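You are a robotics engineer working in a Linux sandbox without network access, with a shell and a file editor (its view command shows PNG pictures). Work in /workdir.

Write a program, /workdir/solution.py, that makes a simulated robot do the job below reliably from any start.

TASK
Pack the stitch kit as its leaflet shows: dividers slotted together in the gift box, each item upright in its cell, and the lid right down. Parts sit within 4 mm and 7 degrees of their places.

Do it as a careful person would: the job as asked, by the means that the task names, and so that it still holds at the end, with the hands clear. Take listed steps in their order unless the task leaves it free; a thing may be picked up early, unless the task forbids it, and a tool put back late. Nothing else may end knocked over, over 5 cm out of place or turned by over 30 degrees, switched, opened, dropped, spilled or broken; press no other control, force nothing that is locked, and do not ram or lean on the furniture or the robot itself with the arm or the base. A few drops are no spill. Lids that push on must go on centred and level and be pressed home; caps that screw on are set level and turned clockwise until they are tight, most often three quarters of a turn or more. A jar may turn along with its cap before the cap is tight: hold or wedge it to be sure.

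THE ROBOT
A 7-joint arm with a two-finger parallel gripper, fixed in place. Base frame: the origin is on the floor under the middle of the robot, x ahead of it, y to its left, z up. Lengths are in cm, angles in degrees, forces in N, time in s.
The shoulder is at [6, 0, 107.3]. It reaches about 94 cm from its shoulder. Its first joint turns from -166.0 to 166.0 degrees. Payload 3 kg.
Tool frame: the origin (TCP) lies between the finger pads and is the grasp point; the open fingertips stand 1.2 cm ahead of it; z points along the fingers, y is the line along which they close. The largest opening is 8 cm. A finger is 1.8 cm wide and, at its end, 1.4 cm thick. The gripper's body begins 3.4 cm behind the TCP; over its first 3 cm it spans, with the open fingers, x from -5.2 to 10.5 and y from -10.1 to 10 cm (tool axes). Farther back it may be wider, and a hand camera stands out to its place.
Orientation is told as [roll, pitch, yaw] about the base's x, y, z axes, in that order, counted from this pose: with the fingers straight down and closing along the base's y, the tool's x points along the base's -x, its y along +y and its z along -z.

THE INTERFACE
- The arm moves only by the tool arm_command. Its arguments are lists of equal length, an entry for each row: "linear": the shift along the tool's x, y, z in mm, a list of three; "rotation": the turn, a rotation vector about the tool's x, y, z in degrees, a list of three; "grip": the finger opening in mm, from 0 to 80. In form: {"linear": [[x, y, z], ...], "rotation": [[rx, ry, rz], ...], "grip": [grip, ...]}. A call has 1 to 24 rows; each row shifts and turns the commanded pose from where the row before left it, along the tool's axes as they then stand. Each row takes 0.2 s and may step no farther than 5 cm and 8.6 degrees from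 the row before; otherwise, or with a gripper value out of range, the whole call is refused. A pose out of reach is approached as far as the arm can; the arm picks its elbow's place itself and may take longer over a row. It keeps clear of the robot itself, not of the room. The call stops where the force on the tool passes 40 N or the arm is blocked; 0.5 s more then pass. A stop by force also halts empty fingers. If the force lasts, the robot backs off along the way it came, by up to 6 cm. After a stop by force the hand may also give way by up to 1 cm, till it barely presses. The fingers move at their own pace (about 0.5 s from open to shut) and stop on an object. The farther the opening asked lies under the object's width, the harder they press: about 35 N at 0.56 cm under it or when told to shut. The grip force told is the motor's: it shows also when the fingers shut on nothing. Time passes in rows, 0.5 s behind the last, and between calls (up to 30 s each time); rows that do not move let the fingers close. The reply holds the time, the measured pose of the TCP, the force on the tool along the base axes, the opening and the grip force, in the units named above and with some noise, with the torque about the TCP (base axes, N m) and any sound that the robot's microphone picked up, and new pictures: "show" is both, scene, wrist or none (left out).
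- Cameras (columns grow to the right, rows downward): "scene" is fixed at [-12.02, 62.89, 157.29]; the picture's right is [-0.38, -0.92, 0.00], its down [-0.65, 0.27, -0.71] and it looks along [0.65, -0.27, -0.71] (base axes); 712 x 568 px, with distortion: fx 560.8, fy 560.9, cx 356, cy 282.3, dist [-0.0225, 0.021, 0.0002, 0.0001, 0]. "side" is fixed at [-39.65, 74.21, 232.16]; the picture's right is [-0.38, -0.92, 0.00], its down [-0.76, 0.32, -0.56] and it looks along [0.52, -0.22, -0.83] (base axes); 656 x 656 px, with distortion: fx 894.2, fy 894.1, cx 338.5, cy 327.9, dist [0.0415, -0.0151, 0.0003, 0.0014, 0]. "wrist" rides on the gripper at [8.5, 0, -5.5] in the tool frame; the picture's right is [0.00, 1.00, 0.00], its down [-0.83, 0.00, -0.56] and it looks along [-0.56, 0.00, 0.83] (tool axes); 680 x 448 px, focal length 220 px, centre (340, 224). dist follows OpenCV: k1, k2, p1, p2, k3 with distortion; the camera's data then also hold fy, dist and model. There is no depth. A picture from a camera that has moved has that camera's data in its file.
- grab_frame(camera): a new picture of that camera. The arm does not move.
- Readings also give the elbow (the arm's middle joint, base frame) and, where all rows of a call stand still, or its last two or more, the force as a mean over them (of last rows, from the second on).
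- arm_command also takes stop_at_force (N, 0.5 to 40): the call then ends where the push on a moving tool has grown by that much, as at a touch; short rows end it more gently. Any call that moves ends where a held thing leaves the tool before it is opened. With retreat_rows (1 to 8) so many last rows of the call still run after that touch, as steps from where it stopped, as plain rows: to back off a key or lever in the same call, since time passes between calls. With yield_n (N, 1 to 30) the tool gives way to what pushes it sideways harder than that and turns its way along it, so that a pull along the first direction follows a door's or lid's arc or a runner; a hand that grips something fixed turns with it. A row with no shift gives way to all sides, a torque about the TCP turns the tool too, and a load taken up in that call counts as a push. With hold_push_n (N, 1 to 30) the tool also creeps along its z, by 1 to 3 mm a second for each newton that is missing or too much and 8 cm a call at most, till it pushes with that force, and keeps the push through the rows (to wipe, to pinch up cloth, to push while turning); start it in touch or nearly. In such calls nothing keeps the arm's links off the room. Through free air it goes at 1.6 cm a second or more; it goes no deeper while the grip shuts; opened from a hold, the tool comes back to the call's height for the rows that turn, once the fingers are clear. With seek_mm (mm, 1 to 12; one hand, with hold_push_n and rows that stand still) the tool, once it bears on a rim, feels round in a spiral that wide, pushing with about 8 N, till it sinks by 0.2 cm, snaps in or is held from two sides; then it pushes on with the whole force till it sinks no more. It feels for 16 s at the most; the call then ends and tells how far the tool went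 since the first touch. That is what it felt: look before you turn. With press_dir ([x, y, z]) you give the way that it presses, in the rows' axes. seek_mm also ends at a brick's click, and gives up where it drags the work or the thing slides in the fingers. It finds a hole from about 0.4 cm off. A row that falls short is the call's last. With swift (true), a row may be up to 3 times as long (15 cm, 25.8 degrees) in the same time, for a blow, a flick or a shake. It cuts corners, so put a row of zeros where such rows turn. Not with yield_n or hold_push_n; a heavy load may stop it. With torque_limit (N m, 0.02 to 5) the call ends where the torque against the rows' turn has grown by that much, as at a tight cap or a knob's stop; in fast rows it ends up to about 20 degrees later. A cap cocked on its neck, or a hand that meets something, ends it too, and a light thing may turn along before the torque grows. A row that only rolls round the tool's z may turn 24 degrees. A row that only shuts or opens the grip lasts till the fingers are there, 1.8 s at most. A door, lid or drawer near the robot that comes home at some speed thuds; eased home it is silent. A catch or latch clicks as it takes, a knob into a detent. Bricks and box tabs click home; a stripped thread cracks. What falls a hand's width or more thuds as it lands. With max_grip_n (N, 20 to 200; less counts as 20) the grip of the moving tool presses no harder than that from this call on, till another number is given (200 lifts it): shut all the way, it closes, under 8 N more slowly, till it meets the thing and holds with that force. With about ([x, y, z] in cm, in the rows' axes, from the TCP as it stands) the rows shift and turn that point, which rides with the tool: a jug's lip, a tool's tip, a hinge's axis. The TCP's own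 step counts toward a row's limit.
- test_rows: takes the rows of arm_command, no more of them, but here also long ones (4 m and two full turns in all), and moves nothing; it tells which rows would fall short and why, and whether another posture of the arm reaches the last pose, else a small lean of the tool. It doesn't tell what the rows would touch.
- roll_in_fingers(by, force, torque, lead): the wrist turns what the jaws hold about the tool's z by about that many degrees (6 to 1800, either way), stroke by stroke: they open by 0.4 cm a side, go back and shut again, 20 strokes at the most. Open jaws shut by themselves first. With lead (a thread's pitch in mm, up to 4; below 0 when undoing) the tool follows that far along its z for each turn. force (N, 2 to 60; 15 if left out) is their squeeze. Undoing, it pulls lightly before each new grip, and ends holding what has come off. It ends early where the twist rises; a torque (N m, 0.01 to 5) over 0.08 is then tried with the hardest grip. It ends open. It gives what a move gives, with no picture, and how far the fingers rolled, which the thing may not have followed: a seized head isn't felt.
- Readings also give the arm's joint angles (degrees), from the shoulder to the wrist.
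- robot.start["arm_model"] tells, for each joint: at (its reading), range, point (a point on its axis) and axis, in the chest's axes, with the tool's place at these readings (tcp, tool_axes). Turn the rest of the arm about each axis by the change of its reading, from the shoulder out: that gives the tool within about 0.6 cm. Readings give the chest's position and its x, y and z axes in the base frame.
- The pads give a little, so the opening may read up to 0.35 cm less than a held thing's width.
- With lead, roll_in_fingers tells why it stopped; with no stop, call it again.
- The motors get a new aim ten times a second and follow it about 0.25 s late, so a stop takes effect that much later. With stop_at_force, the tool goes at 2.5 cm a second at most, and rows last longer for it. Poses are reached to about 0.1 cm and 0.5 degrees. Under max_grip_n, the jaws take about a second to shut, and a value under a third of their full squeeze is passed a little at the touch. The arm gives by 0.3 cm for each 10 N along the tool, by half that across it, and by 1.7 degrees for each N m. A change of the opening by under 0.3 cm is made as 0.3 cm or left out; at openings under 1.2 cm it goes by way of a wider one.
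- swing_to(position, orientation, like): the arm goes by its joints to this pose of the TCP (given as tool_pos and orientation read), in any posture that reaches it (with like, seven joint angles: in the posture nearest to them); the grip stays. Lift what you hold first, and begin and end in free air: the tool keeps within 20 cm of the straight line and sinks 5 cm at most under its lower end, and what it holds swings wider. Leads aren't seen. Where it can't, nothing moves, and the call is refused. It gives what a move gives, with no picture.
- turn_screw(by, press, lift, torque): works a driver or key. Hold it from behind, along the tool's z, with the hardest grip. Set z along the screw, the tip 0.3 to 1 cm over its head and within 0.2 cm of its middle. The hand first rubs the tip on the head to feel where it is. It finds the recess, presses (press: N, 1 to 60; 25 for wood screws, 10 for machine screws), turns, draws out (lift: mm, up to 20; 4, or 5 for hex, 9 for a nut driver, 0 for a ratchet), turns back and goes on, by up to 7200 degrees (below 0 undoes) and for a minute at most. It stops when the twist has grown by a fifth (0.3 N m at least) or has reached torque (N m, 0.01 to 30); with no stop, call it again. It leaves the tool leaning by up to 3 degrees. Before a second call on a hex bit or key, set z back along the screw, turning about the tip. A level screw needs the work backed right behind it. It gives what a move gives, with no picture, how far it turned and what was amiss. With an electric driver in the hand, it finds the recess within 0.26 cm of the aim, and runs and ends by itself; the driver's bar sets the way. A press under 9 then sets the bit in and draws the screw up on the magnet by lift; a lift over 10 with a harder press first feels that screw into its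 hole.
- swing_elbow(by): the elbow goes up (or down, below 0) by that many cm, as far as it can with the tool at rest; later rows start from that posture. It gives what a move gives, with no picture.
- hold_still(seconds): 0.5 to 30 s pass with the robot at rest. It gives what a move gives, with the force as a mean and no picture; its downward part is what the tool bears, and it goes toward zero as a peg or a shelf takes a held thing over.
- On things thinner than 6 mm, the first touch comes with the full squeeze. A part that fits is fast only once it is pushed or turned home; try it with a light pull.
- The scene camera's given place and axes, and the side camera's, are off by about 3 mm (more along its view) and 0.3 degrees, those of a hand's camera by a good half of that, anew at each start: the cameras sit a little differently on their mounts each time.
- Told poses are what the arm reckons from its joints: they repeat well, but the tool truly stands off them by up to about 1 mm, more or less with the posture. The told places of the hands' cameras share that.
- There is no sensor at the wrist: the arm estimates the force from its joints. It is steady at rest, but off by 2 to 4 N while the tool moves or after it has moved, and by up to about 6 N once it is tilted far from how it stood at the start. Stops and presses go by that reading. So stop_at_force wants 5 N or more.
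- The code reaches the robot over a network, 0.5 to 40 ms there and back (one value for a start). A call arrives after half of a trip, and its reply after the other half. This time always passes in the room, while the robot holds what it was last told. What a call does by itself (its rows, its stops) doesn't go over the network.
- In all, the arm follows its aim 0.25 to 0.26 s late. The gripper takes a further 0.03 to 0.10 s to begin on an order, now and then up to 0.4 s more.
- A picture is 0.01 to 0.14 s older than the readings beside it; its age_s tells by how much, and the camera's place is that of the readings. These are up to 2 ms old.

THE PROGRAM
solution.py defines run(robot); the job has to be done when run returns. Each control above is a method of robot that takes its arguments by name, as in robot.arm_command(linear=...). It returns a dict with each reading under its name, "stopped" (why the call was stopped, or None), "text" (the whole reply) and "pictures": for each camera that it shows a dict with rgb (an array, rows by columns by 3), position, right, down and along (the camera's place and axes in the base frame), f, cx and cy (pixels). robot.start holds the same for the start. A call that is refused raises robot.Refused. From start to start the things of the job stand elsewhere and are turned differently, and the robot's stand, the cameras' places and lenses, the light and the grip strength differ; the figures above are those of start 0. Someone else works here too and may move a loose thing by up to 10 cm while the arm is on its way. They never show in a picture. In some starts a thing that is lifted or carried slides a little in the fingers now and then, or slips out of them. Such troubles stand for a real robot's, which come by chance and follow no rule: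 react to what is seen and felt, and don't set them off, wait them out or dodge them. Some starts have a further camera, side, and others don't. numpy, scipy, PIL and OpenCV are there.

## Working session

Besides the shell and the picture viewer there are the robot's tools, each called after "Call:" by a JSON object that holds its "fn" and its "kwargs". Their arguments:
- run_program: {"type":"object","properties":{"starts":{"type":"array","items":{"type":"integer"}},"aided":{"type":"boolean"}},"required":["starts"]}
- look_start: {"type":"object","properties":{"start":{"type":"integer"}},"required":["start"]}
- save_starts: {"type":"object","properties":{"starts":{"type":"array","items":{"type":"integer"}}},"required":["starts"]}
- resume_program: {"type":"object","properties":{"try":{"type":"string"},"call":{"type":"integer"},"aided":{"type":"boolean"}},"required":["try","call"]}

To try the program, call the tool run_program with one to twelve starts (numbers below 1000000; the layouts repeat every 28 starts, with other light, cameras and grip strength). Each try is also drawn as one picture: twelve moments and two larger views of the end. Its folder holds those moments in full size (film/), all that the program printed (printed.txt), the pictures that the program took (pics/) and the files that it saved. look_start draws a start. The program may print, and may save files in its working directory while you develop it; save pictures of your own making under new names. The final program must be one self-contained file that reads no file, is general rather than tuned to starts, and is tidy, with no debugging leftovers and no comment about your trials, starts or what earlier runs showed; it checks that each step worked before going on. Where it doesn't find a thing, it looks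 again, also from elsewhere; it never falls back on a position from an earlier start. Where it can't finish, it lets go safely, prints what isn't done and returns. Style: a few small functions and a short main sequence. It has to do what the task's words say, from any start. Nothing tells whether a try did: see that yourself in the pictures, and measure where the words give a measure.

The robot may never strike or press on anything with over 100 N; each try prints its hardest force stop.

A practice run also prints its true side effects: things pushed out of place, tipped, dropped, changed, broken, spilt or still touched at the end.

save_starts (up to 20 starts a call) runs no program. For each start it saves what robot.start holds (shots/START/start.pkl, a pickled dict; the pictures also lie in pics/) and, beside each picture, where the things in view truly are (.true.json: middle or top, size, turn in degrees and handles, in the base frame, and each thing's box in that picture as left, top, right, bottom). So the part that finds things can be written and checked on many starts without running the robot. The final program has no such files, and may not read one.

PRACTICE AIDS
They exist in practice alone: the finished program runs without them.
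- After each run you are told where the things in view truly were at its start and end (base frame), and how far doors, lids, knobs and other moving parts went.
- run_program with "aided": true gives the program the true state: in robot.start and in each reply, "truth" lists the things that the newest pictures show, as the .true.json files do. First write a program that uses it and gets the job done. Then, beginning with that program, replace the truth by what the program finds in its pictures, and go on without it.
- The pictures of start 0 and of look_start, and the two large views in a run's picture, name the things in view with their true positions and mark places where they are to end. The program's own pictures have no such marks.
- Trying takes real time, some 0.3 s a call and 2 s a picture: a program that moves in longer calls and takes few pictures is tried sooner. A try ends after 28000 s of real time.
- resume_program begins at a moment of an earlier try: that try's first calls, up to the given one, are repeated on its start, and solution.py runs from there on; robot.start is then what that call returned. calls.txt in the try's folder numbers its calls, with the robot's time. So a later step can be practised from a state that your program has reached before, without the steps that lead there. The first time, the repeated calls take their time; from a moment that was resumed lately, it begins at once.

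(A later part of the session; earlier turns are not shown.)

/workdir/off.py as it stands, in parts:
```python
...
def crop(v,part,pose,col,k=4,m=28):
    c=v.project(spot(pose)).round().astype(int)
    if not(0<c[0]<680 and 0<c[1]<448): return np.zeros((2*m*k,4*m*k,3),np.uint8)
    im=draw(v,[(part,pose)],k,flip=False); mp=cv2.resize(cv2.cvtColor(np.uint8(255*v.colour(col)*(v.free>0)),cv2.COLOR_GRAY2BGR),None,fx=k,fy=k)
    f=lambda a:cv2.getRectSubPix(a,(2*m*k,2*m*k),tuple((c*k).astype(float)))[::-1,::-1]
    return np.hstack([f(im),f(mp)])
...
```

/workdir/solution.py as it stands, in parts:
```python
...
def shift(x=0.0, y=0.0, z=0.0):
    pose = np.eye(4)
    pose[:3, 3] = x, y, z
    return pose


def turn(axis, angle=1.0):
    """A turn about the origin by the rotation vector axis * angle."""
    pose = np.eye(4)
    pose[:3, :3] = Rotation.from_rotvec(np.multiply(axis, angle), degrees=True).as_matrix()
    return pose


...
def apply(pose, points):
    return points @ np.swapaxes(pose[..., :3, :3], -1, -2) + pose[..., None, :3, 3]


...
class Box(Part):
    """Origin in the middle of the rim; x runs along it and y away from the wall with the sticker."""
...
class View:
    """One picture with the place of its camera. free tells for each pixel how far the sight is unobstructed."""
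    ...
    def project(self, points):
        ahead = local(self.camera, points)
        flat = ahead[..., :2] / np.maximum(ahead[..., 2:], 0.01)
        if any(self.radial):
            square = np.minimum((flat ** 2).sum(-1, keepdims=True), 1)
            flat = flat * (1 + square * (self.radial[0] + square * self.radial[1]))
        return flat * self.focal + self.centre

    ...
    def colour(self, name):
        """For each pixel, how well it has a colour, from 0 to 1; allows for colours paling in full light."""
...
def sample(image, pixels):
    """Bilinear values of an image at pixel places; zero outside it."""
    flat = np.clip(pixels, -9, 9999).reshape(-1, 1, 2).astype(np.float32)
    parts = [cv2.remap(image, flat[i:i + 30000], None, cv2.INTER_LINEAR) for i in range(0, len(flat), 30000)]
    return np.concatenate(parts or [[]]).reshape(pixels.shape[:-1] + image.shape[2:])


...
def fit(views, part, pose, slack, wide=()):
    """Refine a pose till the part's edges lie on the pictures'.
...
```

```bash
cd /workdir && sed -n 900,1300p solution.py
```

```text
        self.pose[:3, :3] = Rotation.from_euler("xyz", reply["orientation"], degrees=True).as_matrix() @ DOWN[:3, :3]

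    def move(self, *goals, grip=None, step=4.5, rest=0, show="none", **options):
        """Go through the goals; returns whether the last was reached without a stop."""
        self.grip = self.grip if grip is None else float(np.clip(grip, 0, 8))
        poses = [self.aim]
        for goal in goals:
            poses += path_between(poses[-1], goal, step)
        rows = [inv(a) @ b for a, b in zip(poses, poses[1:])] + [np.eye(4)] * rest
        for first in range(0, len(rows), 24):
            chunk = rows[first:first + 24]
            self.read(self.robot.arm_command(
                linear=[(10 * spot(row)).tolist() for row in chunk],
                rotation=[rotation_vector(row).tolist() for row in chunk], grip=[10 * self.grip] * len(chunk),
                show=show if first + 24 >= len(rows) else "none", **options))
            if self.reply["stopped"] or any(key.startswith("out of reach") for key in self.reply):
                self.aim = self.pose
                return False
        arrived = not rest or norm(spot(self.pose - poses[-1])) < 0.6
        self.aim = poses[-1] if arrived else self.pose
        return arrived

        self.move(grip=opening, rest=3)

    def trim(self, goal, step=1.0, **options):
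        """Go to a goal nearby, making up for half of what the tool stands off its aim; the rest is passing friction."""
        off = inv(self.aim) @ self.pose
        self.aim = self.aim @ shift(*spot(off) / 2) @ turn(rotation_vector(off), 0.5)
        return self.move(goal, step=step, rest=2, **options)

    def touch(self, goal, force=8, heights=(0,), step=0.4):
        """Go slowly to some heights over a goal in turn and stop at a touch; returns how far the tool is above it."""
        for height in heights:
            if not self.trim(shift(z=height) @ goal, step, stop_at_force=force):
                break
        return self.pose[2, 3] - goal[2, 3]

    def look(self, *goals, grip=None):
        """Go through the goals, come to rest and take a wrist picture."""
        self.move(*goals, grip=grip, rest=2, show="wrist")
        if "wrist" not in (self.reply.get("pictures") or {}):
            self.move(rest=1, show="wrist")
        picture = self.reply["pictures"]["wrist"]
        self.pose = shift(*self.bias) @ told_camera(picture) @ inv(CAMERA_MOUNT)
        view = View(picture, self.pose @ self.mount, self.gains)
        fingers = [(hull + self.width / 2 * Y) * (1, side, 1) for hull in FINGER_HULLS for side in (-1, 1)]
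        for hull in [PALM_HULL, *fingers]:
            view.free[view.covered(apply(self.pose, hull), 4)] = 0
        return view

    def calibrate(self):
        """Find how the camera sits on the hand from where the open pads show; returns whether they showed well."""
        self.move(grip=8, rest=3, show="wrist")
        view = View(self.reply["pictures"]["wrist"], CAMERA_MOUNT)
        score, seen_at = fit([view], Pads(self.width), np.eye(4), (0.3, 0.3, 0.3, 0.1, 0.1, 0.15), (12, 9))
        self.mount = inv(seen_at) @ CAMERA_MOUNT
        return score > 0.85


# ---------------------------------------------------------------- looking, carrying and taking hold

# where the camera goes over the mat: x, y and its lean
SURVEY = [(-36, -3, 20), (-30, -13, 10), (-15, -3, 20), (2, -3, 20), (13, -11, 10), (25, -3, 20)]
PLAY = 0.8    # how much wider than a thing the fingers open
IN_FINGERS = np.array([0.3, 0.02, 0.3, 0.1, 4, 0.1])


class Hold(NamedTuple):
    """A way to take a part: the hand's pose in the part's frame, and the part's width there."""
    grip: np.ndarray
    width: float


def grip_at(point, slant=0):
    """The hand in a part's frame: at a point, closing along y, its camera raised by a slant about y."""
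    return shift(*point) @ turn(Y, slant) @ DOWN


def gauge_item(view, item, pose):
    """An item has slid in the fingers only if that fits the picture clearly better."""
    slid = refit([view], item, climb([view], item, pose[None], IN_FINGERS)[0], IN_FINGERS)
    return best([(fit([view], item, pose, IN_FINGERS / 6)[0], pose), slid], 1.4)[1]


def gauge_divider(view, divider, pose, held_at):
    """A divider may sit off along its length; held off its middle, its longer arm may have sagged about the pads."""
    if abs(held_at[0]) > 1:
        ridge, axis = Ridge(divider), -np.sign(held_at[0]) * Y
        starts = [pose @ shift(*held_at) @ turn(axis, angle) @ shift(*-held_at - 0.1 * Z) for angle in (0, 4, 8)]
        level = max(fit([view], ridge, start, (0.3, 0.05, 0.15, 0, 0.3, 0.5))[0] for start in (pose, starts[0]))
        score, sagged = best(fit([view], ridge, start, (0.2, 0.05, 0.3, 0, 4, 0.5)) for start in starts)
        sunk = local(sagged, spot(pose @ shift(*held_at)))[2] - held_at[2]
        if score > max(0.7, 1.06 * level) and -0.1 < sunk < 0.25 and rotation_vector(inv(pose) @ sagged) @ axis > 2.5:
            return sagged
    return best([(FOUND, pose), fit([view], divider, pose, (0.3, 0.05, 0.05, 0, 0.5, 0.5), [9])])[1]


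def gauge_lid(view, lid, pose):
    """The lid may have tipped any way in the fingers."""
    starts = pose @ np.array([turn(axis, angle) for axis in (X, Y) for angle in (0, -4, 4)])
    starts[3] = climb([view], lid, pose[None], ASKEW)[0]
    fits = [fit([view], lid, start, ASKEW / 2, wide) for start in starts for wide in ((), (24, 16, 12, 9))]
    return best([(FOUND, pose), *fits])[1]


class Worker:
    """The arm at the bench. load is the part in the fingers, and hold how it is held."""

    def __init__(self, robot):
        self.arm, self.bench = Arm(robot), Bench()
        self.load = self.hold = self.taken_from = None
        self.blocked = []

    def room(self, hands, opening, *but, reach=EASY_REACH):
        """For each hand pose, its least distance from the things; far below zero if it is out of reach or blocked."""
        room, usable = np.full(len(hands), -99.0), in_reach(hands, reach)
        for blocked in self.blocked[-3:]:
            usable &= (norm(spot(hands - blocked), axis=1) > 0.4) | (np.abs(hands[:, :3, 1] @ blocked[:3, 1]) < 0.95)
        points, radii = hand_points(min(opening, 8))
        points = np.concatenate([apply(hands[usable], points), wrist_of(hands[usable])[:, None]], axis=1)
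        room[usable] = (self.bench.clearance(points, self.load, *but) - [*radii, WRIST_RADIUS]).min(1)
        return room

    def first_free(self, hands, opening, margin, *but):
        """The index of the first of some hand poses that leaves a margin, or None."""
        for first in range(0, len(hands), 40):
            free = self.room(hands[first:first + 40], opening, *but) > margin
            if free.any():
                return first + free.argmax()
        return None

    def headroom(self, hand):
        """How high a hand pose keeps the hand and its load above the box."""
        points, radii = hand_points(self.arm.grip)
        lowest = min(apply(hand, points)[:, 2] - radii)
        for hull in self.load.hulls() if self.load else ():
            lowest = min(lowest, *apply(hand @ inv(self.hold.grip), hull)[:, 2])
        return lowest - self.bench.box.pose[2, 3]

    def raised(self, hand):
        """The hand at carrying height, which is greater with a long load, as that may tip in the fingers."""
        margin = 5 if isinstance(self.load, (Divider, Lid)) else 1.5
        return shift(z=max(0, margin - self.headroom(hand))) @ hand

    def route(self, goal):
        """Poses that lead to a goal: clear of the leaflet, and with an item round the box rather than over it."""
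        def cost(route):
            hands = np.array([hand for a, b in zip(route, route[1:]) for hand in path_between(a, b, 2)])
            room = self.room(hands[::2], self.arm.grip)
            over_box = self.bench.in_box(spot(hands), 2).sum() * isinstance(self.load, Item)
            return len(hands) + 6 * over_box - 100 * room[room > -99].min(initial=1) + 5 * (room == -99).sum()

        start, end, box = self.raised(self.arm.aim), self.raised(goal), self.bench.box.pose
        dip = 1.2 - min(self.headroom(hand) for hand in path_between(start, end, 50))
        start, end = shift(z=max(dip, 0)) @ np.array([start, end])
        first, last = local(box, spot(start))[0], local(box, spot(end))[0]
        ways = [[], [(first, -18)], [(last, -18)], [(first, -18), (last, -18)]]
        if isinstance(self.load, Item):
            ways += [[*corner, (last, y)] for x in (-14, 14) for y in (-9, 9)
                     for corner in ([], [(x, y)], [(x, -y), (x, y)])]
        routes = [[start, *(shift(*(box @ (x, y, 0, 1) - end[:, 3])[:2]) @ end for x, y in way), end] for way in ways]
        return min(routes, key=cost) + [goal]

    def look(self, hand):
        view = self.arm.look(*self.route(hand), grip=None if self.load else 8)
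        return view.without([self.carried()] if self.holding() else [])

    def look_down(self, point, height, lean=0):
        """A picture of a point from above, or from as near there as the hand can get."""
        ahead, inward = heading(self.bench.box.pose[:3, 1]), unit((SHOULDER - point) * (1, 1, 0))
        turns = np.array([turn(Z, ahead + yaw) @ turn(Y, lean - less) @ DOWN @ shift(*-spot(CAMERA_MOUNT))
                          for less in (0, 15, 30) for yaw in (0, 45, -45, 90, -80, 135, 170)])
        hands = placed(point + height * Z + np.outer((2, 5, 8, 13, 20), inward), turns)
        right, down, along = apply(inv(hands @ CAMERA_MOUNT), point[None])[:, 0].T
        hands = hands[np.argsort(np.hypot(right, down + 0.2 * along) > 0.6 * along, kind="stable")]
        index = self.first_free(hands, 8, 1)
        if index is None:
            raise Unfinished("the camera cannot be brought over the bench")
        return self.look(hands[index])

    def survey_views(self, aside=(0, 0)):
        """Pictures of the whole bench."""
        bench = self.bench
        frame = bench.box.pose if bench.mat.pose is None else bench.mat.pose @ shift(z=Box.height)
        return [self.look_down(spot(frame @ shift(x, y) @ shift(*aside)), 23, lean) for x, y, lean in SURVEY]

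    def look_for(self, part):
        """Survey the bench, from other places each time, till a part is found; take in what else has moved."""
        bench = self.bench
        if len(bench.packed) == 1:    # alone, the long divider is easily knocked over
            bench.packed.clear()
        for aside in ((4, -3), (-5, -6), (0, 4)):
            views = self.survey_views(aside)
            seen = bench.follow(views, bench.box)
            bench.survey(views, [other for other in bench.parts if other not in (*bench.packed, self.load)])
            if part.pose is not None and (seen or part is not bench.box):
                return
        raise Unfinished(f"the {part.name} cannot be found")

    def measure(self, part, plan):
        """Look at a part from where it will be taken, till it is where it was thought to be.

        Returns the plan's hold, or None if the plan has none for the part as it lies.
        """
        for _ in range(6):
            if part.pose is None:
                self.look_for(part)
            before, hold = part.pose, plan(self, part)
            views = [self.look(backed(part.pose @ hold.grip, 6))] if hold else []
            score, pose = self.bench.confirm(views, part) if views else (0, before)
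            if score < 0.9 * SURE or norm(spot(pose - before)) > 0.3:
                views.append(self.look_down(spot(before), 14))
            if not (self.bench.follow(views, part) or len(views) > 1 and self.bench.follow(views[1:], part)):
                part.pose = None
            elif norm(spot(part.pose - before)) < 0.8:
                return plan(self, part)
        raise Unfinished(f"the {part.name} cannot be seen well")

    def take(self, part, plan):
        """Take a part in the way that a plan gives and lift it, or else draw it clear; returns whether it is held."""
        arm, hold = self.arm, self.measure(part, plan)
        if hold is None:
            self.draw_clear(part, plan)
            return False
        hand, opening = part.pose @ hold.grip, hold.width + PLAY
        near = norm(spot(backed(hand, 6) - arm.aim)) < 1.5 and norm(rotation_vector(inv(hand) @ arm.aim)) < 12
        arm.move(*([] if near else self.route(backed(hand, 6))), backed(hand, 4.5), grip=opening, rest=2)
        short = arm.touch(hand, 10)
        if short < 0.35:
            return self.lift(part, hold)
        self.blocked.append(hand)
        self.withdraw(opening)
        return False

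    def pressing_hand(self, part, point, way):
        """The room and the pose of the hand whose shut fingertips best slide a part by a point of its top."""
        slants = np.repeat((0, -15, 15, 28, 38, 48), 8)
        hands = np.array([shift(*point) @ turn(Z, heading(self.bench.box.pose[:3, 1]) + yaw)
                          @ grip_at((0, 0, 0), slant) @ shift(0.9 * np.sign(slant), 0, -TIP)
                          for slant, yaw in zip(slants, itertools.cycle((0, 90, 180, 270, 30, -30, 150, 210)))])
        rooms = np.minimum(*(self.room(shift(*offset) @ hands, 0, part, reach=FULL_REACH) for offset in (0 * way, way)))
        index = np.argmax(np.minimum(rooms, 0.4) - np.abs(slants) / 15)
        return rooms[index], hands[index]

    def slide(self, hand, way):
        """Press the shut fingertips down from a hand pose, and go some way with what is under them."""
        arm, press = self.arm, dict(hold_push_n=7, press_dir=(-hand[2, :3]).tolist())
        arm.move(*self.route(shift(z=3) @ hand), grip=0, rest=2)
        if arm.touch(shift(z=-0.3) @ hand, 6) < 0.6:
            arm.move(rest=3, **press)
            arm.trim(shift(*way) @ arm.pose, 0.15, **press)
        arm.trim(shift(z=4) @ arm.pose)

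    def draw_clear(self, part, plan):
        """Draw a part that lies too far off, or too close to something, to where a plan has a hold for it."""
        pose, body, mat = part.pose, part.body() + 0.2 * Z, self.bench.mat
        own = [part, mat] if mat.inset(spot(pose)) > 0 else [part]
        for length, yaw in itertools.product((2, 3.5, 5, 7), (90, -90, 0, 180, 45, -45, 135, -135)):
            way, part.pose = length * turn(Z, heading(pose[:3, 0]) + yaw)[:3, 0], pose
            room, hand = self.pressing_hand(part, part.crest(way), way)
            part.pose = shift(*way) @ pose
            if room > 0 and self.bench.clearance(body + np.linspace(0.3 * way, way, 6)[:, None], *own).min() > 0:
                if plan(self, part):
                    self.slide(hand, way)
                    return
        part.pose = None

    def lift(self, part, hold):
        """Shut the fingers on a part and lift it; returns whether they hold it."""
        arm, pose = self.arm, part.pose
        arm.set_grip(0)
        miss = inv(pose @ hold.grip) @ arm.pose
        miss = shift(miss[0, 3], 0, miss[2, 3]) @ turn(Y, rotation_vector(miss)[1])
        self.load, self.hold, self.taken_from, self.blocked = part, Hold(hold.grip @ miss, hold.width), pose, []
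        if not self.holding():
            part.pose = pose
            self.withdraw(hold.width + PLAY)
            return False
        arm.move(shift(z=3.5) @ arm.aim, step=1.2)
        return self.holding()

    def withdraw(self, opening):
        """Open the fingers and draw them off."""
        self.arm.set_grip(opening)
        self.arm.move(backed(self.arm.aim, 3), step=1)

    def holding(self):
        """Whether the load is between the fingers; if it is not, it has to be looked for."""
        least = 0.1 if isinstance(self.load, Divider) else self.load and self.hold.width - 0.7
        if self.load and not least < self.arm.width < self.hold.width + 0.2:
            self.load.pose = self.load = None
        return self.load is not None

    def carried(self):
        self.load.pose = self.arm.pose @ inv(self.hold.grip)
        return self.load

    def gauge(self, view):
        """Measure how the load sits in the fingers."""
        part, pose = self.load, self.carried().pose
        if isinstance(part, Item):
            pose = gauge_item(view, part, pose)
        elif isinstance(part, Divider):
            pose = gauge_divider(view, part, pose, spot(self.hold.grip))
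        else:
            pose = gauge_lid(view, part, pose)
        self.hold = Hold(inv(pose) @ self.arm.pose, self.hold.width)

    def look_with_load(self, *goals):
        """A picture at the last of some hand poses, without the load; None if the load has slipped out."""
        view = self.arm.look(*goals)
        if not self.holding():
            return None
        self.gauge(view)
        return view.without([self.carried()])

    def box_unmoved(self, view, slack):
        """Measure the box in a picture; returns whether it is where it was thought to be."""
        box, before = self.bench.box, self.bench.box.pose
        seen = view is not None and self.bench.follow([view], box)
        return seen and norm(apply(box.pose - before, corners(*np.outer((10, 3, 0), (-1, 1)))), axis=1).max() < slack

    def bring(self, place):
        """Carry the load to the hand pose by the box that place gives; returns whether it is still held."""
        for attempt in range(6):
            if attempt in (2, 4):
                self.look_for(self.bench.box)
            if self.box_unmoved(self.look_with_load(*self.route(place())), 0.7) or not self.load:
                return self.load is not None
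        raise Unfinished("the box cannot be seen well")

    def let_go(self, extra):
        """Open the fingers by a little and draw them off; the part is taken to be where it was held."""
        self.carried()
        self.load = None
        self.withdraw(self.arm.width + extra)

    def put_down(self, poses=np.zeros((0, 4, 4))):
        """Set the load down at the first of some poses that leaves the hand room, or else where it came from.

        Returns whether it got to one of the poses.
        """
        index = self.first_free(poses @ self.hold.grip, self.hold.width + 1.5, 0.3, self.bench.mat)
        pose = self.taken_from if index is None else poses[index]
        if self.look_with_load(*self.route(shift(z=3) @ pose @ self.hold.grip)) is None:
            return False
        self.arm.touch(pose @ self.hold.grip, 6, (1.3, -0.2))
        self.let_go(1.2)
        return index is not None


# ---------------------------------------------------------------- the steps of the job

SLANTS = (0, -8, 8, -16, 16)
END_FOR_END = yaws(180, 360)
PUSHING = hand_pose((0, -0.9, TIP - Mat.thickness), 90)    # the fingertips on the table, right by the mat's edge


def look_round(worker):
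    """Find the box in the room's cameras, then everything on the bench in the wrist camera."""
    arm, bench = worker.arm, worker.bench
    room_views = ([View(arm.robot.grab_frame(camera="scene")["pictures"]["scene"])] for _ in range(2))
    own_views = ([arm.look(turn(Z, yaw) @ hand_pose((50, 0, 118), 0))] for yaw in (45, 0, -45, 90))
    if not any(bench.spot_box(views, 80 * Z, 100, [0]) for views in itertools.chain(room_views, own_views)):
        raise Unfinished("the box cannot be found")
    for x in (0, -12, 12):
        arm.move(bench.box.pose @ hand_pose((x, -8, 17), 90, (-20, 0, 0)))
        if arm.calibrate():
            break
    views = worker.survey_views()
    if not bench.spot_box(views, spot(bench.box.pose), 12.5, (-3, 0, 3)):
        raise Unfinished("the box cannot be found")
    beside_box = apply(bench.box.pose, corners((-22, -19, -16, 16), span(-12, 10, 2), [-Box.height]))
    arm.gains = grey_gains(np.concatenate([view.colours_at(beside_box) for view in views]))
    for view in views:
        view.balance(arm.gains)
    bench.spot_furniture(views)
    bench.survey(views, bench.dividers)
    bench.stands = [Stand(divider) for divider in bench.dividers if divider.pose is not None]
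    bench.survey(views, bench.parts)


def inspect(worker, part, slack):
    """Look down at a part's seat and measure the part there; returns its pose in the seat's frame, or None."""
    bench, views = worker.bench, []
    for y in (3 * isinstance(part, Divider), -6):
        views.append(worker.look_down(spot(bench.box.pose @ shift(*spot(part.seat) + y * Y)), 14))
        bench.follow(views, bench.box)
        score, pose = refit(bench.apart(views, part), part, bench.seat(part), slack)
        if score > SURE:
            break
    else:
        score, pose = best([(score, pose), bench.find(views, part)], 1.15)
    if score < FOUND:
        part.pose = None
        return None
    bench.update(part, pose)
    return inv(bench.seat(part)) @ part.pose
```

```bash
cd /workdir && sed -n 1300,1664p solution.py
```

```text
def seats_within_reach(worker, part, hold):
    """The seat of a divider or the lid, either way round, if the hand can bring it there."""
    seats = worker.bench.seat(part) @ END_FOR_END
    rooms = worker.room(seats @ hold.grip, hold.width + 1, part)
    return seats[(rooms > 0) & in_reach(seats @ turn(Z, 22 * isinstance(part, Divider)) @ hold.grip)]


def hand_at_seat(worker, offset):
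    """The hand pose that holds the divider or lid at an offset from its seat, the way round that needs less turning."""
    seats = seats_within_reach(worker, worker.load, worker.hold)
    if not len(seats):
        raise Unfinished("the box is out of reach")
    yaw = yaw_and_lean(worker.arm.aim)[0]
    return min(seats @ offset @ worker.hold.grip, key=lambda hand: abs(yaw_and_lean(hand)[0] - yaw))


def first_hold(worker, part, options, margin, *but):
    """Of some grips and widths, the first that leaves the hand a margin, at whichever end of the part leaves more."""
    for grip, width in options:
        grips = END_FOR_END @ grip
        rooms = worker.room(part.pose @ grips, width + PLAY, *but)
        if rooms.max() > margin and len(seats_within_reach(worker, part, Hold(grip, width))):
            return Hold(grips[rooms.argmax()], width)
    return None


def divider_plan(worker, divider):
    """The long divider is held in the middle, a short one beside its slot; failing that, it is pinched as it lies."""
    def alone(grip, width):
        """Whether nothing else comes between the fingers."""
        jaws = corners((-0.9, 0, 0.9), span(-0.5, 0.5, 0.05) * (width + PLAY), (0, 0.7))
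        return worker.bench.clearance(apply(divider.pose @ grip, jaws), divider).min() > 0

    offsets = (0, 2.6, -2.6) if divider.half_length > 6 else (2.6, -2.6)
    options = [(grip_at((offset, 0, 1.3), slant), divider.thickness) for slant in SLANTS for offset in offsets]
    options = [option for option in options if tilt_of(divider.pose) < 45 and alone(*option)]
    if hold := first_hold(worker, divider, options, 0.1, divider):
        return hold
    level = levelling(divider.pose)
    _, width, height = np.ptp(apply(inv(level), divider.hulls()[0]), axis=0) + (0, 0.1, 0)
    tips = -height / 2 if height < 2 else height / 2 - 1.6
    grips = np.array([level @ end @ grip_at((offset, 0, tips + TIP + abs(slant) / 70), slant)
                      for slant in (0, -12, 12, -24, 24) for offset in (0, 1, -1, 2, -2, 3, -3, 4, -4)
                      for end in END_FOR_END])
    grips = grips[[alone(grip, width) for grip in grips]]
    index = worker.first_free(shift(z=0.3) @ divider.pose @ grips, width + PLAY, 0.1, divider)
    return None if index is None else Hold(grips[index], width)


def set_aside(worker):
    """Put the held divider down by the mat's edge; returns the frame of that edge, or None.

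    Held by its edges, it comes to slope down from the mat, top inward. Held by its faces, it is stood on the mat,
    or left to topple if it is upside down.
    """
    bench, divider = worker.bench, worker.load
    rest = inv(levelling(worker.taken_from))
    rest = END_FOR_END[int(rest[1, 2] < 0)] @ rest
    if worker.arm.width > 1:
        rest = shift(0, -0.6, -apply(rest, divider.hulls()[0])[:, 2].min()) @ rest
    else:
        rest = shift(0, 1.5, 1.5) @ turn(X, -15 * (rest[2, 2] < 0)) @ rest
    edges = np.array([side @ shift(x) for side, half in bench.mat.sides()[::2]
                      for x in sorted(span(divider.half_length - half, half - divider.half_length, 2), key=abs)])
    body = corners(span(-divider.half_length, divider.half_length, 1), span(-4, 2, 2), [1])
    edges = edges[bench.clearance(apply(edges, body), divider, bench.mat).min(1) > 1.3]
    edges = edges[worker.room(edges @ PUSHING, 6, bench.mat) > 0.3]
    if worker.put_down(edges @ rest):
        return edges[norm(spot(edges - divider.pose), axis=1).argmin()]
    return None


def stand_up(worker, divider, edge):
    """If a divider slopes down from the mat's edge, push its foot in till it stands against that edge."""
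    arm, bench = worker.arm, worker.bench
    divider.pose = edge @ shift(0, -0.6, -0.1) @ turn(X, -66)
    if not bench.follow([worker.look_down(spot(divider.pose), 14)], divider):
        return
    slope = inv(edge) @ divider.pose
    if slope[1, 2] < 0.5 or slope[2, 2] < 0.25:
        return
    edge = edge @ shift(slope[0, 3])
    start = edge @ shift(y=slope[1, 3] - 1.7) @ PUSHING
    arm.move(*worker.route(shift(z=1.5) @ start), grip=6, rest=2)
    raised = shift(z=arm.touch(start, 6, [-0.2], 0.1) + 0.15)
    arm.trim(raised @ start)
    arm.move(raised @ edge @ shift(y=-0.1) @ PUSHING, step=0.2, stop_at_force=7)
    arm.move(raised @ start, shift(z=4) @ start, step=0.5)
    divider.pose = edge @ shift(0, -0.15, 1.5 - Mat.thickness)


def slot_in(worker):
    """Lower the held divider askew between the walls, square it, and push it down; returns whether it got there."""
    def hand(height, yaw=0):
        return hand_at_seat(worker, shift(z=height) @ turn(Z, yaw))

    def long_stands(view):
        """Measure the long divider under a short one; if it has fallen over, it has to be packed again."""
        if crossing and bench.follow([view], long) and tilt_of(long.pose) > 20:
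            bench.packed.remove(long)
        return not crossing or long in bench.packed

    arm, bench, divider, long = worker.arm, worker.bench, worker.load, worker.bench.dividers[0]
    crossing = divider is not long
    entered, stages = (3.8, (3.2, 2.5, 1.8, 1.1, -0.2)) if crossing else (2.6, (1.3, 0.5, -0.2))
    if not worker.bring(lambda: worker.raised(hand(0, 22))) or arm.touch(hand(entered, 22), 8, (1.6, 0)) > 0.25:
        return False
    view = worker.look_with_load(hand(entered), hand(entered - 0.25))
    if not (worker.box_unmoved(view, 1) and long_stands(view)):
        return False
    aside = crossing * np.clip(local(long.pose, spot(bench.seat(divider)))[1], -0.25, 0.25)
    goal = shift(*-aside * long.pose[:3, 1]) @ hand(0)
    left = arm.touch(goal, 8, stages)
    if 0.25 < left < 3:
        left = arm.touch(goal, 18, [-0.2])
    if len(bench.packed) == 1 and not ((view := worker.look_with_load()) and long_stands(view)):
        return False
    return left < 0.4


def back_out(worker):
    """Draw the held divider up out of the box; returns whether it came free. If the box comes too, it is set back."""
    arm, bench, low = worker.arm, worker.bench, worker.arm.aim
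    if bench.in_box(spot(low)) and worker.headroom(low) < -1:
        view = worker.look_with_load(shift(z=2) @ low)
        if view and bench.confirm([view], bench.box)[0] < FOUND:
            arm.touch(low, 28, (0, -1.5))
            worker.let_go(1.0)
    arm.move(shift(z=4) @ low, step=1)
    return worker.holding()


def place_divider(worker, divider):
    """Take a divider and slot it in; one that is held badly or does not go in is set aside for a new grip."""
    arm, bench = worker.arm, worker.bench
    if not worker.take(divider, divider_plan):
        return
    if worker.hold.width == divider.thickness and (bench.packed or divider is bench.dividers[0]) and slot_in(worker):
        worker.let_go(1.0)
    elif worker.holding() and back_out(worker):
        by_edges, edge = arm.width > 1, set_aside(worker)
        if by_edges and edge is not None:
            stand_up(worker, divider, edge)


def divider_seated(worker, divider):
    """Whether a divider is seen to stand right down and square in its place."""
    error = inspect(worker, divider, (0.2, 0.2, 0.1, 1, 0.5, 2.5))
    return error is not None and norm(spot(error)) < 0.35 and tilt_of(error) < 5 and abs(error[1, 0]) < 0.07


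def release_pose(worker, item, grip):
    """The lowest hand pose over an item's seat at which the fingers can open.

    None unless the item is held by just its top, as the fingers cannot follow it into its cell.
    """
    if apply(grip, FINGER)[:, 2].min() < item.half_height - 1.25 or grip[2, 2] > -0.95:
        return None
    turns = np.array([turn(Z, yaw - heading(grip[:3, 1])) for yaw in (180, 90, 270, 0)])
    hands = worker.bench.seat(item) @ placed(np.outer(span(0.1, 3, 0.1), Z), turns) @ grip
    index = worker.first_free(hands, item.thickness + 0.8, 0.25, item)
    return None if index is None else hands[index]


def standing_tilt(item, grip):
    """How nearly upright an item that is held so can be set down before the hand meets the ground or lies too flat."""
    points, radii = hand_points(item.thickness + 1.5)
    away = turn(Z, heading(grip[:3, 2]) + 180)
    for tilt in (0, 6, 12, 18, 24):
        pose = item.resting(-tilt) @ inv(away)
        if min(apply(pose @ grip, points)[:, 2] - radii) > 0.35 and (pose @ grip)[2, 2] < -0.44:
            return tilt, pose
    return None, None


def item_grips(worker, item):
    """Pairs of cost and grip: by the top, or else so that the item can be stood on the mat, or at least moved."""
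    tilt, small = tilt_of(item.pose), item.radius < 1
    for slant in SLANTS[:1 if small else None] if tilt < 4 else ():
        grip = grip_at((0, 0, item.half_height + TIP - (0.95 if small else 0.7)), slant)
        if release_pose(worker, item, grip) is not None:
            yield abs(slant) / 4, grip
    for slant, rise, back in itertools.product(range(-132, 133, 6), (0, 0.5, 1), (0, 0.5, 1)):
        grip = grip_at((0, 0, rise * (item.half_height - 0.4)), slant) @ shift(z=-back)
        if abs(abs(slant) - tilt) < 60:
            left = standing_tilt(item, grip)[0]
            yield 10 + (60 + abs(abs(slant) - 90) if left is None else left + abs(slant) / 6) + 3 * (rise + back), grip


def item_plan(worker, item):
    """The grip of least cost that leaves room for the fingers, turned about the item's axis as suits best."""
    spins = yaws(180 if tilt_of(item.pose) > 45 else 15, 360)
    options = sorted(item_grips(worker, item), key=lambda option: option[0])
    least, spin, hold = np.inf, np.eye(4), None
    for reach, (cost, grip) in itertools.product((EASY_REACH, FULL_REACH), options):
        cost += 100 * (reach - EASY_REACH)
        if cost < least:
            hands = item.pose @ spins @ grip
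            rooms = worker.room(hands, item.thickness + PLAY, item, reach=reach)
            index = np.argmax(np.minimum(rooms, 0.6) - 0.05 * hands[:, :2, 0] @ unit(spot(item.pose) - SHOULDER)[:2])
            cost += 40 * max(0.25 - rooms[index], 0)
            if rooms[index] > 0 and cost < least:
                least, spin, hold = cost, spins[index], Hold(grip, item.thickness)
    item.pose = item.pose @ spin
    return hold


def park(worker):
    """Stand the held item on a free spot of the mat; if the grip does not allow that, lay it there."""
    bench, item = worker.bench, worker.load
    tilt, pose = standing_tilt(item, worker.hold.grip)
    if tilt is None:
        pose = item.resting(item.lying) @ turn(Z, 180 - heading(worker.hold.grip[:3, 2] * (-1, -1, 1)))
    points = bench.grid(2, -6)
    free = np.minimum(bench.clearance(points + 1.5 * Z, item, bench.mat), 8) * ~bench.in_box(points)
    points = points[np.argsort(np.abs(norm(points - SHOULDER, axis=1) - 66) / 10 - free)[:20:2]]
    hand_yaw = yaw_and_lean(pose @ worker.hold.grip)[0]
    ahead = heading(SHOULDER - points[0]) if tilt is None else heading(points[0] - SHOULDER) - hand_yaw
    turns = np.array([turn(Z, ahead + yaw) for yaw in (0, 30, -30, 60, -60, 90, -90, 130, 170)])
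    if worker.put_down(placed(points, turns @ pose)):
        rest = item.resting(item.lying if tilt is None else 0)
        bench.update(item, shift(*bench.ground(spot(item.pose)[None])[0]) @ turn(Z, heading(item.pose[:3, 2])) @ rest)


def drop_in(worker):
    """Lower the held item into its cell as far as the fingers go, and let it down; returns whether it did."""
    arm, item = worker.arm, worker.load

    def hand():
        pose = release_pose(worker, item, worker.hold.grip)
        return worker.raised(arm.aim) if pose is None else pose

    if release_pose(worker, item, worker.hold.grip) is None or not worker.bring(lambda: worker.raised(hand())):
        return False
    arm.trim(worker.raised(hand()))
    short = arm.touch(hand())
    if short < 0.4 and release_pose(worker, item, worker.hold.grip) is not None:
        worker.let_go(0.5)
        return True
    arm.move(worker.raised(arm.aim), step=1)
    return False


def place_item(worker, item):
    """Take an item to its cell; one that is not held upright by its top is parked for a new grip."""
    if worker.take(item, item_plan) and not drop_in(worker) and worker.holding():
        park(worker)


def item_seated(worker, item):
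    """Whether an item is seen to stand in its cell; one that is off its seat is slid there, by ever longer strokes."""
    for stroke in (1, 1.4, 1.7, 2, 0):
        error = inspect(worker, item, UPRIGHT)
        if error is None or norm(spot(error)) > 1.8 or tilt_of(error) > 7:
            return False
        if norm(spot(error)) < 0.27:
            return True
        if stroke:
            way = stroke * spot(worker.bench.seat(item) - item.pose) * (1, 1, 0)
            worker.slide(worker.pressing_hand(item, item.crest(way) - 0.5 * way, way)[1], way)
    print(f"The {item.name} stands in its cell, but {10 * norm(spot(error)):.1f} mm off its place.")
    return True


def lid_plan(worker, lid):
    """Take the lid by its knot; if it lies too far off for that, lean the hand and take in the near wall too."""
    by_knot = [(grip_at((0, 0, 1.4 + slant / 70), slant), lid.thickness) for slant in (0, 8, 16)]
    by_wall = [(shift(x, -2.66, 1.15) @ turn(X, 15) @ end @ grip_at((0, 0, 0), slant), 7.55)
               for slant in range(0, 33, 8) for x in (0, 0.6, -0.6) for end in END_FOR_END]
    hold = first_hold(worker, lid, by_knot + by_wall, 0.03)
    return hold


def press_on(worker, side):
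    """Hook a corner of the held lid over the box, draw it snug, level the lid and press it.

    side (1 or -1) picks the corner. Returns whether the lid went down.
    """
    def hand(inward, height, tipped=0):
        lower_edge = shift(side * inward, side * inward, height - Lid.height) @ turn((6, -3, 0), side * tipped)
        return hand_at_seat(worker, lower_edge @ shift(z=Lid.height))

    arm = worker.arm
    arm.move(hand(-0.5, 4, 1), rest=2)
    if arm.touch(hand(-0.5, 2, 1), 10, (1, 0)) > 0.25:
        return False
    arm.move(hand(0.2, 2, 1), hand(0.3, 0.9), step=0.2, stop_at_force=10)
    left = arm.touch(hand(0.2, 0), 10, [-0.5])
    return left < 0.6 and arm.touch(hand(0.2, 0), 22, [-1.5]) < 0.6


def place_lid(worker, lid):
    """Take the lid and press it on. Past it the box shows only at a slant, so that is measured from above first."""
    arm, bench, box = worker.arm, worker.bench, worker.bench.box
    bench.follow([worker.look_down(spot(box.pose), 14)], box)
    from_above = box.pose
    if not worker.take(lid, lid_plan):
        return
    for side in (1, -1):
        if not worker.bring(lambda: shift(*-15 * box.pose[:3, 1]) @ hand_at_seat(worker, shift(z=4))):
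            return
        if side == 1 and norm(spot(box.pose - from_above)) < 1:
            bench.update(box, from_above)
        if press_on(worker, side):
            worker.let_go(1.2)
            return
        arm.move(shift(z=2.5) @ arm.aim, step=1)
    worker.put_down()


def lid_seated(worker, lid):
    """Whether the lid is seen to lie level and right down on the box."""
    bench = worker.bench
    view = worker.look_down(spot(bench.box.pose @ shift(y=-8)), 16)
    score, lid.pose = best(fit([view], lid, start, ASKEW / 2, (12, 9)) for start in (lid.pose, bench.seat(lid)))
    error = inv(bench.seat(lid)) @ lid.pose
    return score > FOUND and norm(spot(error)) < 1 and error[2, 3] < 0.3 and tilt_of(error) < 1.5


def next_part(bench, parts):
    """The topmost that lies loose in the box; else the first in the order, and of like ones the nearest."""
    loose = [part for part in parts if part.pose is not None and bench.in_box(spot(part.pose), 1)]
    if loose:
        return max(loose, key=lambda part: part.pose[2, 3])
    return min((part for part in parts if part.name == parts[0].name),
               key=lambda part: 0 if part.pose is None else norm(spot(part.pose - bench.box.pose)))


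def pack(worker, parts, place, seated):
    """Place some parts, till each has been seen in its seat."""
    bench, tries = worker.bench, []
    while left := [part for part in parts if part not in bench.packed]:
        part = next_part(bench, left)
        tries.append(part)
        if tries.count(part) > 14:
            raise Unfinished(f"the {part.name} does not go in")
        if part.pose is None:
            worker.look_for(part)
        elif norm(spot(part.pose - bench.seat(part))[:2]) < 1.8 and seated(worker, part):
            bench.packed.append(part)
        elif part.pose is not None:
            place(worker, part)


def give_up(worker, trouble):
    """Set down what is held, and tell what is not done."""
    if worker.holding():
        worker.put_down()
    left = [part.name for part in worker.bench.parts if part not in worker.bench.packed]
    print(f"Not finished: {trouble}. Not packed: {', '.join(left)}.")


def run(robot):
    worker = Worker(robot)
    bench = worker.bench
    try:
        look_round(worker)
        pack(worker, bench.dividers, place_divider, divider_seated)
        pack(worker, bench.items, place_item, item_seated)
        pack(worker, [bench.lid], place_lid, lid_seated)
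        print("The kit is packed.")
    except (Unfinished, robot.Refused) as trouble:
        give_up(worker, trouble)
    worker.arm.move(shift(z=8) @ worker.arm.aim, grip=8)
```

```bash
cd /workdir && cat wt.py && cat > wt2.py <<'EOF'
import sys, glob, json, numpy as np, cv2
from PIL import Image
sys.path.insert(0,'/workdir')
import importlib.util
spec=importlib.util.spec_from_file_location('S','/workdir/solution.py'); S=importlib.util.module_from_spec(spec); spec.loader.exec_module(S)
im=Image.open('runs/044_start132/pics/268_wrist.png').convert('RGB')
im.crop((250,30,500,260)).resize((1000,920),Image.LANCZOS).save('v/c.png')
EOF
python3 wt2.py; cat runs/044_start132/calls.txt | sed -n 250,300p | cut -c1-200; ls runs/044_start132
```

```text
"""wt.py PREFIX: the last look at the white tin in the open box"""
import sys,cv2,glob,json,numpy as np
ims=[]
for d in sorted(glob.glob(f'runs/{sys.argv[1]}_*')):
    F=sorted(glob.glob(d+'/pics/*_wrist.png'),key=lambda f:int(f.split('/')[-1].split('_')[0]))
    J={f:json.load(open(f[:-3]+'json')) for f in F}
    f=[f for f in F[:-1] if abs(J[f]['position'][2]-91.85)<.4 and abs(J[f]['right'][0]+.707)<.1 and J[f]['right'][1]>.6][-1]
    im=cv2.imread(f)[::-1,::-1].copy()[160:448,180:680]; cv2.putText(im,d[-3:]+' '+f.split('/')[-1][:3],(5,30),0,1,(0,0,255),2); ims.append(im)
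while len(ims)%3: ims.append(ims[0]*0)
cv2.imwrite('v/b.png',np.vstack([np.hstack(ims[i:i+3]) for i in range(0,len(ims),3)]))
250 616.1 s arm_command
251 617.2 s arm_command
calls.txt
film
film.png
pics
printed.txt
solution.py
```

View /workdir/v/c.png

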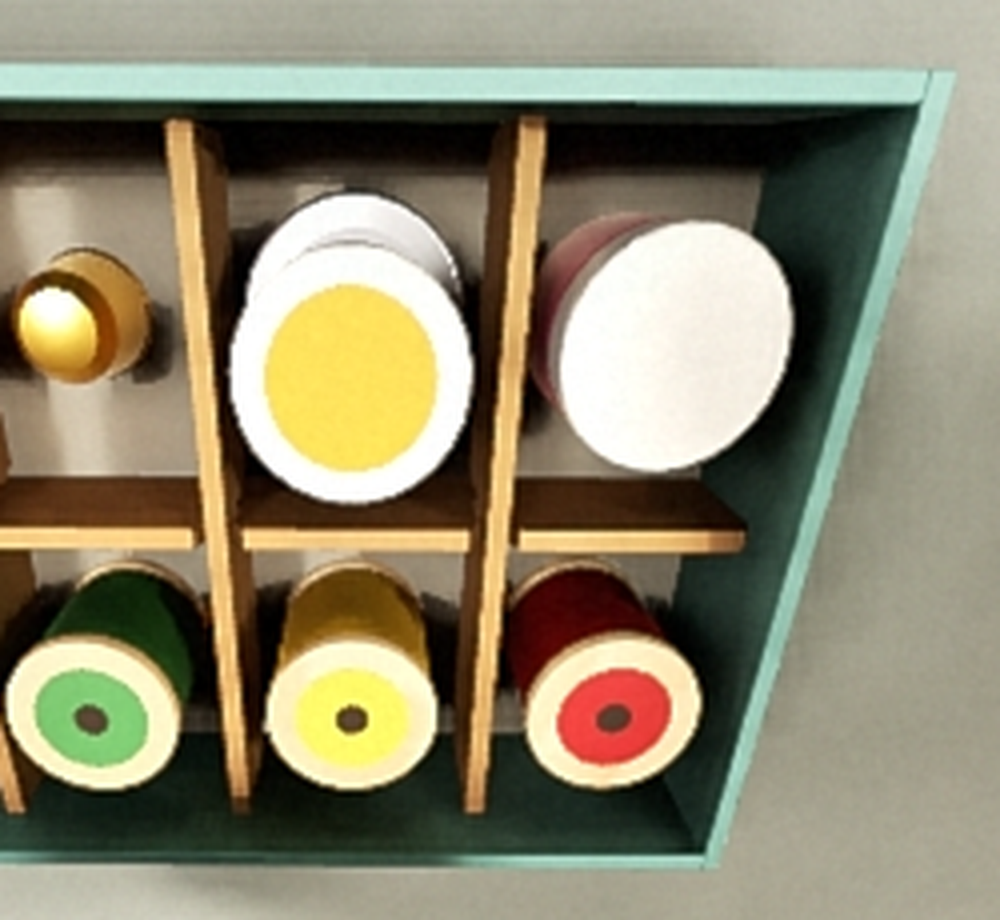

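```bash
cd /workdir && cat > wt2.py <<'EOF'
"""white tin offset, measured against the rim of the box in the last open-box picture"""
import sys, glob, json, numpy as np, cv2
import importlib.util
spec=importlib.util.spec_from_file_location('S','/workdir/solution.py'); S=importlib.util.module_from_spec(spec); spec.loader.exec_module(S)
T={int(l.split()[0]):[np.array(x.split(),float) for x in l.split('|')] for l in open(sys.argv[2])}
for d in sorted(glob.glob(f'runs/{sys.argv[1]}_*')):
    n=int(d.split('start')[1])
    F=sorted(glob.glob(d+'/pics/*_wrist.png'),key=lambda f:int(f.split('/')[-1].split('_')[0]))
    J={f:json.load(open(f[:-3]+'json')) for f in F}
    f=[f for f in F[:-1] if abs(J[f]['position'][2]-91.85)<.4 and abs(J[f]['right'][0]+.707)<.1 and J[f]['right'][1]>.6][-1]
    pic=dict(J[f],rgb=cv2.imread(f)[...,::-1]); v=S.View(pic)
    a,b,c=T[n]; box=S.Box(); 
    res=[S.fit([v],box,S.shift(a[1],a[2],z)@S.turn(S.Z,a[3]),(.5,.5,.5,.5,.5,1.5),(12,9)) for z in (75.3,75.6,75.9,76.2,79.5,80,80.5,81)]
    s,P=max(res,key=lambda r:r[0])
    cam=np.linalg.inv(P)@v.camera
    def disc(colour,cell,z,r):
        cen=np.array([4.3*cell[0],2.75*cell[1],z]); g=np.mgrid[-1.8:1.8:.02,-1.8:1.8:.02].reshape(2,-1).T
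        pts=cen+np.insert(g,2,0,axis=1); w=S.sample(v.colour(colour),v.project(S.apply(P,pts)))>.5
        m=np.zeros(2)
        for _ in range(8):
            k=w&(np.linalg.norm(g-m,axis=1)<r); m=g[k].mean(0) if k.any() else m*np.nan
        return 10*m,np.sqrt(k.sum()*.0004/np.pi)
    wt,r=disc('yellow',(-1,-1),-.8,1.5)
    t=np.radians(a[3]); R=np.array([[np.cos(t),-np.sin(t)],[np.sin(t),np.cos(t)]]); I=(c.reshape(-1,2)-a[1:3])@R
    out=''
    for name,cell,i in (('red',(-2,1),0),('green',(0,1),2),('blue',(1,1),3)):
        m,_=disc(name,cell,-.4,1.15); out+=f' {name} {np.round(m,1)} true {np.round(10*(I[i]-np.multiply(cell,(4.3,2.75))),1)}'
    print(n,f'fit {s:.2f} z {P[2,3]:.2f} white tin {np.round(wt,1)} = {np.linalg.norm(wt):.1f} mm r {r:.2f} | pin true {np.round(10*(I[9]-(-4.3,-2.75)),1)} |',out)
EOF
export OMP_NUM_THREADS=1 OPENBLAS_NUM_THREADS=1; python3 wt2.py 044 m44.txt
```

```text
132 fit 0.71 z 79.60 white tin [0.3 4.6] = 4.6 mm r 1.18 | pin true [-0.3 -1.5] |  red [-0.5  0.2] true [-0.7 -0.7] green [0.3 0.9] true [0.9 0.8] blue [-0.2  0.3] true [0.4 0.1]
133 fit 0.54 z 79.65 white tin [ 1.6 -0.6] = 1.7 mm r 1.17 | pin true [-0.1  1.3] |  red [-0.2 -0.5] true [0.4 0.1] green [ 2.4 -0.6] true [ 2.8 -0.6] blue [-0.   0.5] true [0.1 0.1]
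134 fit 0.62 z 79.63 white tin [0.4 1. ] = 1.1 mm r 1.16 | pin true [-0.1 -0.1] |  red [-0.4  1. ] true [-0.3  0.8] green [ 0.2 -0.8] true [ 0.  -0.6] blue [0.  0.2] true [0.1 0.1]
135 fit 0.75 z 79.62 white tin [-0.8 -0.9] = 1.2 mm r 1.19 | pin true [ 0.4 -2.2] |  red [ 0.2 -0.8] true [ 0.7 -2.1] green [-0.1 -1.4] true [-0.4 -2. ] blue [ 1.4 -2.3] true [ 1.1 -2. ]
136 fit 0.77 z 79.39 white tin [-1.4 -1.3] = 1.9 mm r 1.19 | pin true [-0.1 -1.5] |  red [-0.1  0.4] true [0.4 0.1] green [ 1.5 -1.3] true [ 2.1 -1.3] blue [1.4 0.3] true [1.5 0.1]
137 fit 0.42 z 79.44 white tin [-0.6  0.7] = 0.9 mm r 1.19 | pin true [ 1.  -0.1] |  red [-0.   1.3] true [0.6 0.7] green [ 0.9 -0. ] true [1.6 0.1] blue [0.4 0.1] true [ 1.1 -0.6]
138 fit 0.54 z 79.36 white tin [-0.7 -0.1] = 0.7 mm r 1.16 | pin true [ 0.6 -0.8] |  red [ 0.7 -0. ] true [0.4 0.1] green [ 0.8 -0.3] true [0.7 0.1] blue [ 0.3 -0.1] true [0.1 0.1]
139 fit 0.74 z 79.72 white tin [0.6 0.1] = 0.6 mm r 1.15 | pin true [-0.8  2. ] |  red [ 0.3 -0.5] true [0.4 0.1] green [0.4 0.2] true [0.7 0.1] blue [0.3 0.8] true [0.1 0.1]
140 fit 0.55 z 79.58 white tin [-0.3  0.2] = 0.4 mm r 1.15 | pin true [-1.5 -0.1] |  red [ 0.3 -0.2] true [0.4 0.1] green [-1.2  0.5] true [-0.7  0.1] blue [-0.8 -0.8] true [-1.3 -1.3]
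141 fit 0.74 z 79.56 white tin [ 1.6 -1.4] = 2.1 mm r 1.14 | pin true [-0.4 -0.1] |  red [2.8 1.1] true [2.8 1.5] green [0.6 0.5] true [0.2 0.1] blue [ 0.5 -0.8] true [ 0.4 -1.3]
142 fit 0.66 z 79.35 white tin [-0.7  1.9] = 2.0 mm r 1.17 | pin true [0.6 0.6] |  red [-0.9  0.9] true [-1.7  0.8] green [0.9 0.5] true [0.  0.8] blue [0.5 0.2] true [-0.6  0.8]
157 fit 0.69 z 79.47 white tin [ 0.2 -0.3] = 0.4 mm r 1.16 | pin true [ 1.1 -1.5] |  red [-0.2  0.5] true [-0.1 -0. ] green [0.2 0.5] true [0.2 0.1] blue [0.9 0.9] true [0.3 1.5]
```

```bash
cd /workdir && ls src && cat mk.sh xp.sh && cat dev_tail.py && cat sp.py && ls runs/044_start132/pics/*wrist.png | head -12 && python3 sp.py runs/044_start132 251 256 257 263 268 275
```

```text
10_geom.py
20_parts.py
30_view.py
40_bench.py
50_arm.py
60_moves.py
70_job.py
#!/bin/bash
cd /workdir; cat src/*.py > final.py; if [ "$1" = final ]; then sed -e '/^ *note(.*)$/d' final.py > solution.py; else cat final.py dev_tail.py > solution.py; fi
#!/bin/bash
# xp.sh file : solution.py = sources + experiment (which defines run) + logging
cd /workdir; cat src/*.py > final.py; cat final.py $1 dev_tail.py > solution.py


import pickle as _pk, builtins as _bi
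_notes=[]
def note(*a):
    _notes.append(f"[{len(_L.log)-1}] "+" ".join(np.array2string(x,precision=2,suppress_small=True) if isinstance(x,np.ndarray) else f"{x:.2f}" if isinstance(x,(float,np.floating)) else str(x) for x in a))
class _Log:
    def __init__(s,robot):
        s._r=robot; s.start=robot.start; s.Refused=robot.Refused; s.log=[]; s._add('start',{},robot.start)
    def _add(s,n,k,r):
        d={a:b for a,b in r.items() if a!='pictures'}
        d['pictures']={c:{a:b for a,b in p.items() if a!='rgb'} for c,p in (r.get('pictures') or {}).items()}
        s.log.append((n,k,d))
        if r.get('stopped'): _notes.append(f"[{len(s.log)-1}] STOP {r['stopped']} F={r.get('ft_force')} z={r.get('tool_pos')}")
        for a,b in r.items():
            if a.startswith('out of reach') or 'sound' in a or 'heard' in a: _notes.append(f"[{len(s.log)-1}] {a}: {b}")
    def __getattr__(s,n):
        def f(**k):
            r=getattr(s._r,n)(**k); s._add(n,k,r); return r
        return f
def pv(T): return np.r_[T[:3,3],rotation_vector(T)]
_run=run
def run(robot):
    global _L
    _L=_Log(robot)
    try: _run(_L)
    finally:
        _pk.dump(_L.log,open('log.pkl','wb')); open('notes.txt','w').write("\n".join(_notes)+"\n")
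"""sp.py RUNDIR call... : wrist pictures straight from pics/"""
import sys,cv2,numpy as np
d=sys.argv[1]; ims=[]
for c in sys.argv[2:]:
    im=cv2.imread(f'runs/{d}/pics/{int(c):03d}_wrist.png'); cv2.putText(im,c,(5,25),0,.8,(0,255,255),2); ims.append(cv2.resize(im,None,fx=.75,fy=.75,interpolation=cv2.INTER_AREA))
while len(ims)%3: ims.append(ims[0]*0)
cv2.imwrite('v/a.png',np.vstack([np.hstack(ims[i:i+3]) for i in range(0,len(ims),3)]))
runs/044_start132/pics/000_wrist.png
runs/044_start132/pics/003_wrist.png
runs/044_start132/pics/006_wrist.png
runs/044_start132/pics/007_wrist.png
runs/044_start132/pics/009_wrist.png
runs/044_start132/pics/010_wrist.png
runs/044_start132/pics/011_wrist.png
runs/044_start132/pics/013_wrist.png
runs/044_start132/pics/014_wrist.png
runs/044_start132/pics/015_wrist.png
runs/044_start132/pics/022_wrist.png
runs/044_start132/pics/026_wrist.png[ WARN:0@0.038] global loadsave.cpp:275 findDecoder imread_('runs/runs/044_start132/pics/251_wrist.png'): can't open/read file: check file path/integrity
Traceback (most recent call last):
  File "/workdir/sp.py", line 5, in <module>
    im=cv2.imread(f'runs/{d}/pics/{int(c):03d}_wrist.png'); cv2.putText(im,c,(5,25),0,.8,(0,255,255),2); ims.append(cv2.resize(im,None,fx=.75,fy=.75,interpolation=cv2.INTER_AREA))
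                                                                                                                    ~~~~~~~~~~^^^^^^^^^^^^^^^^^^^^^^^^^^^^^^^^^^^^^^^^^^^^^^^^^^^^
cv2.error: OpenCV(4.12.0) /io/opencv/modules/imgproc/src/resize.cpp:4208: error: (-215:Assertion failed) !ssize.empty() in function 'resize'
```

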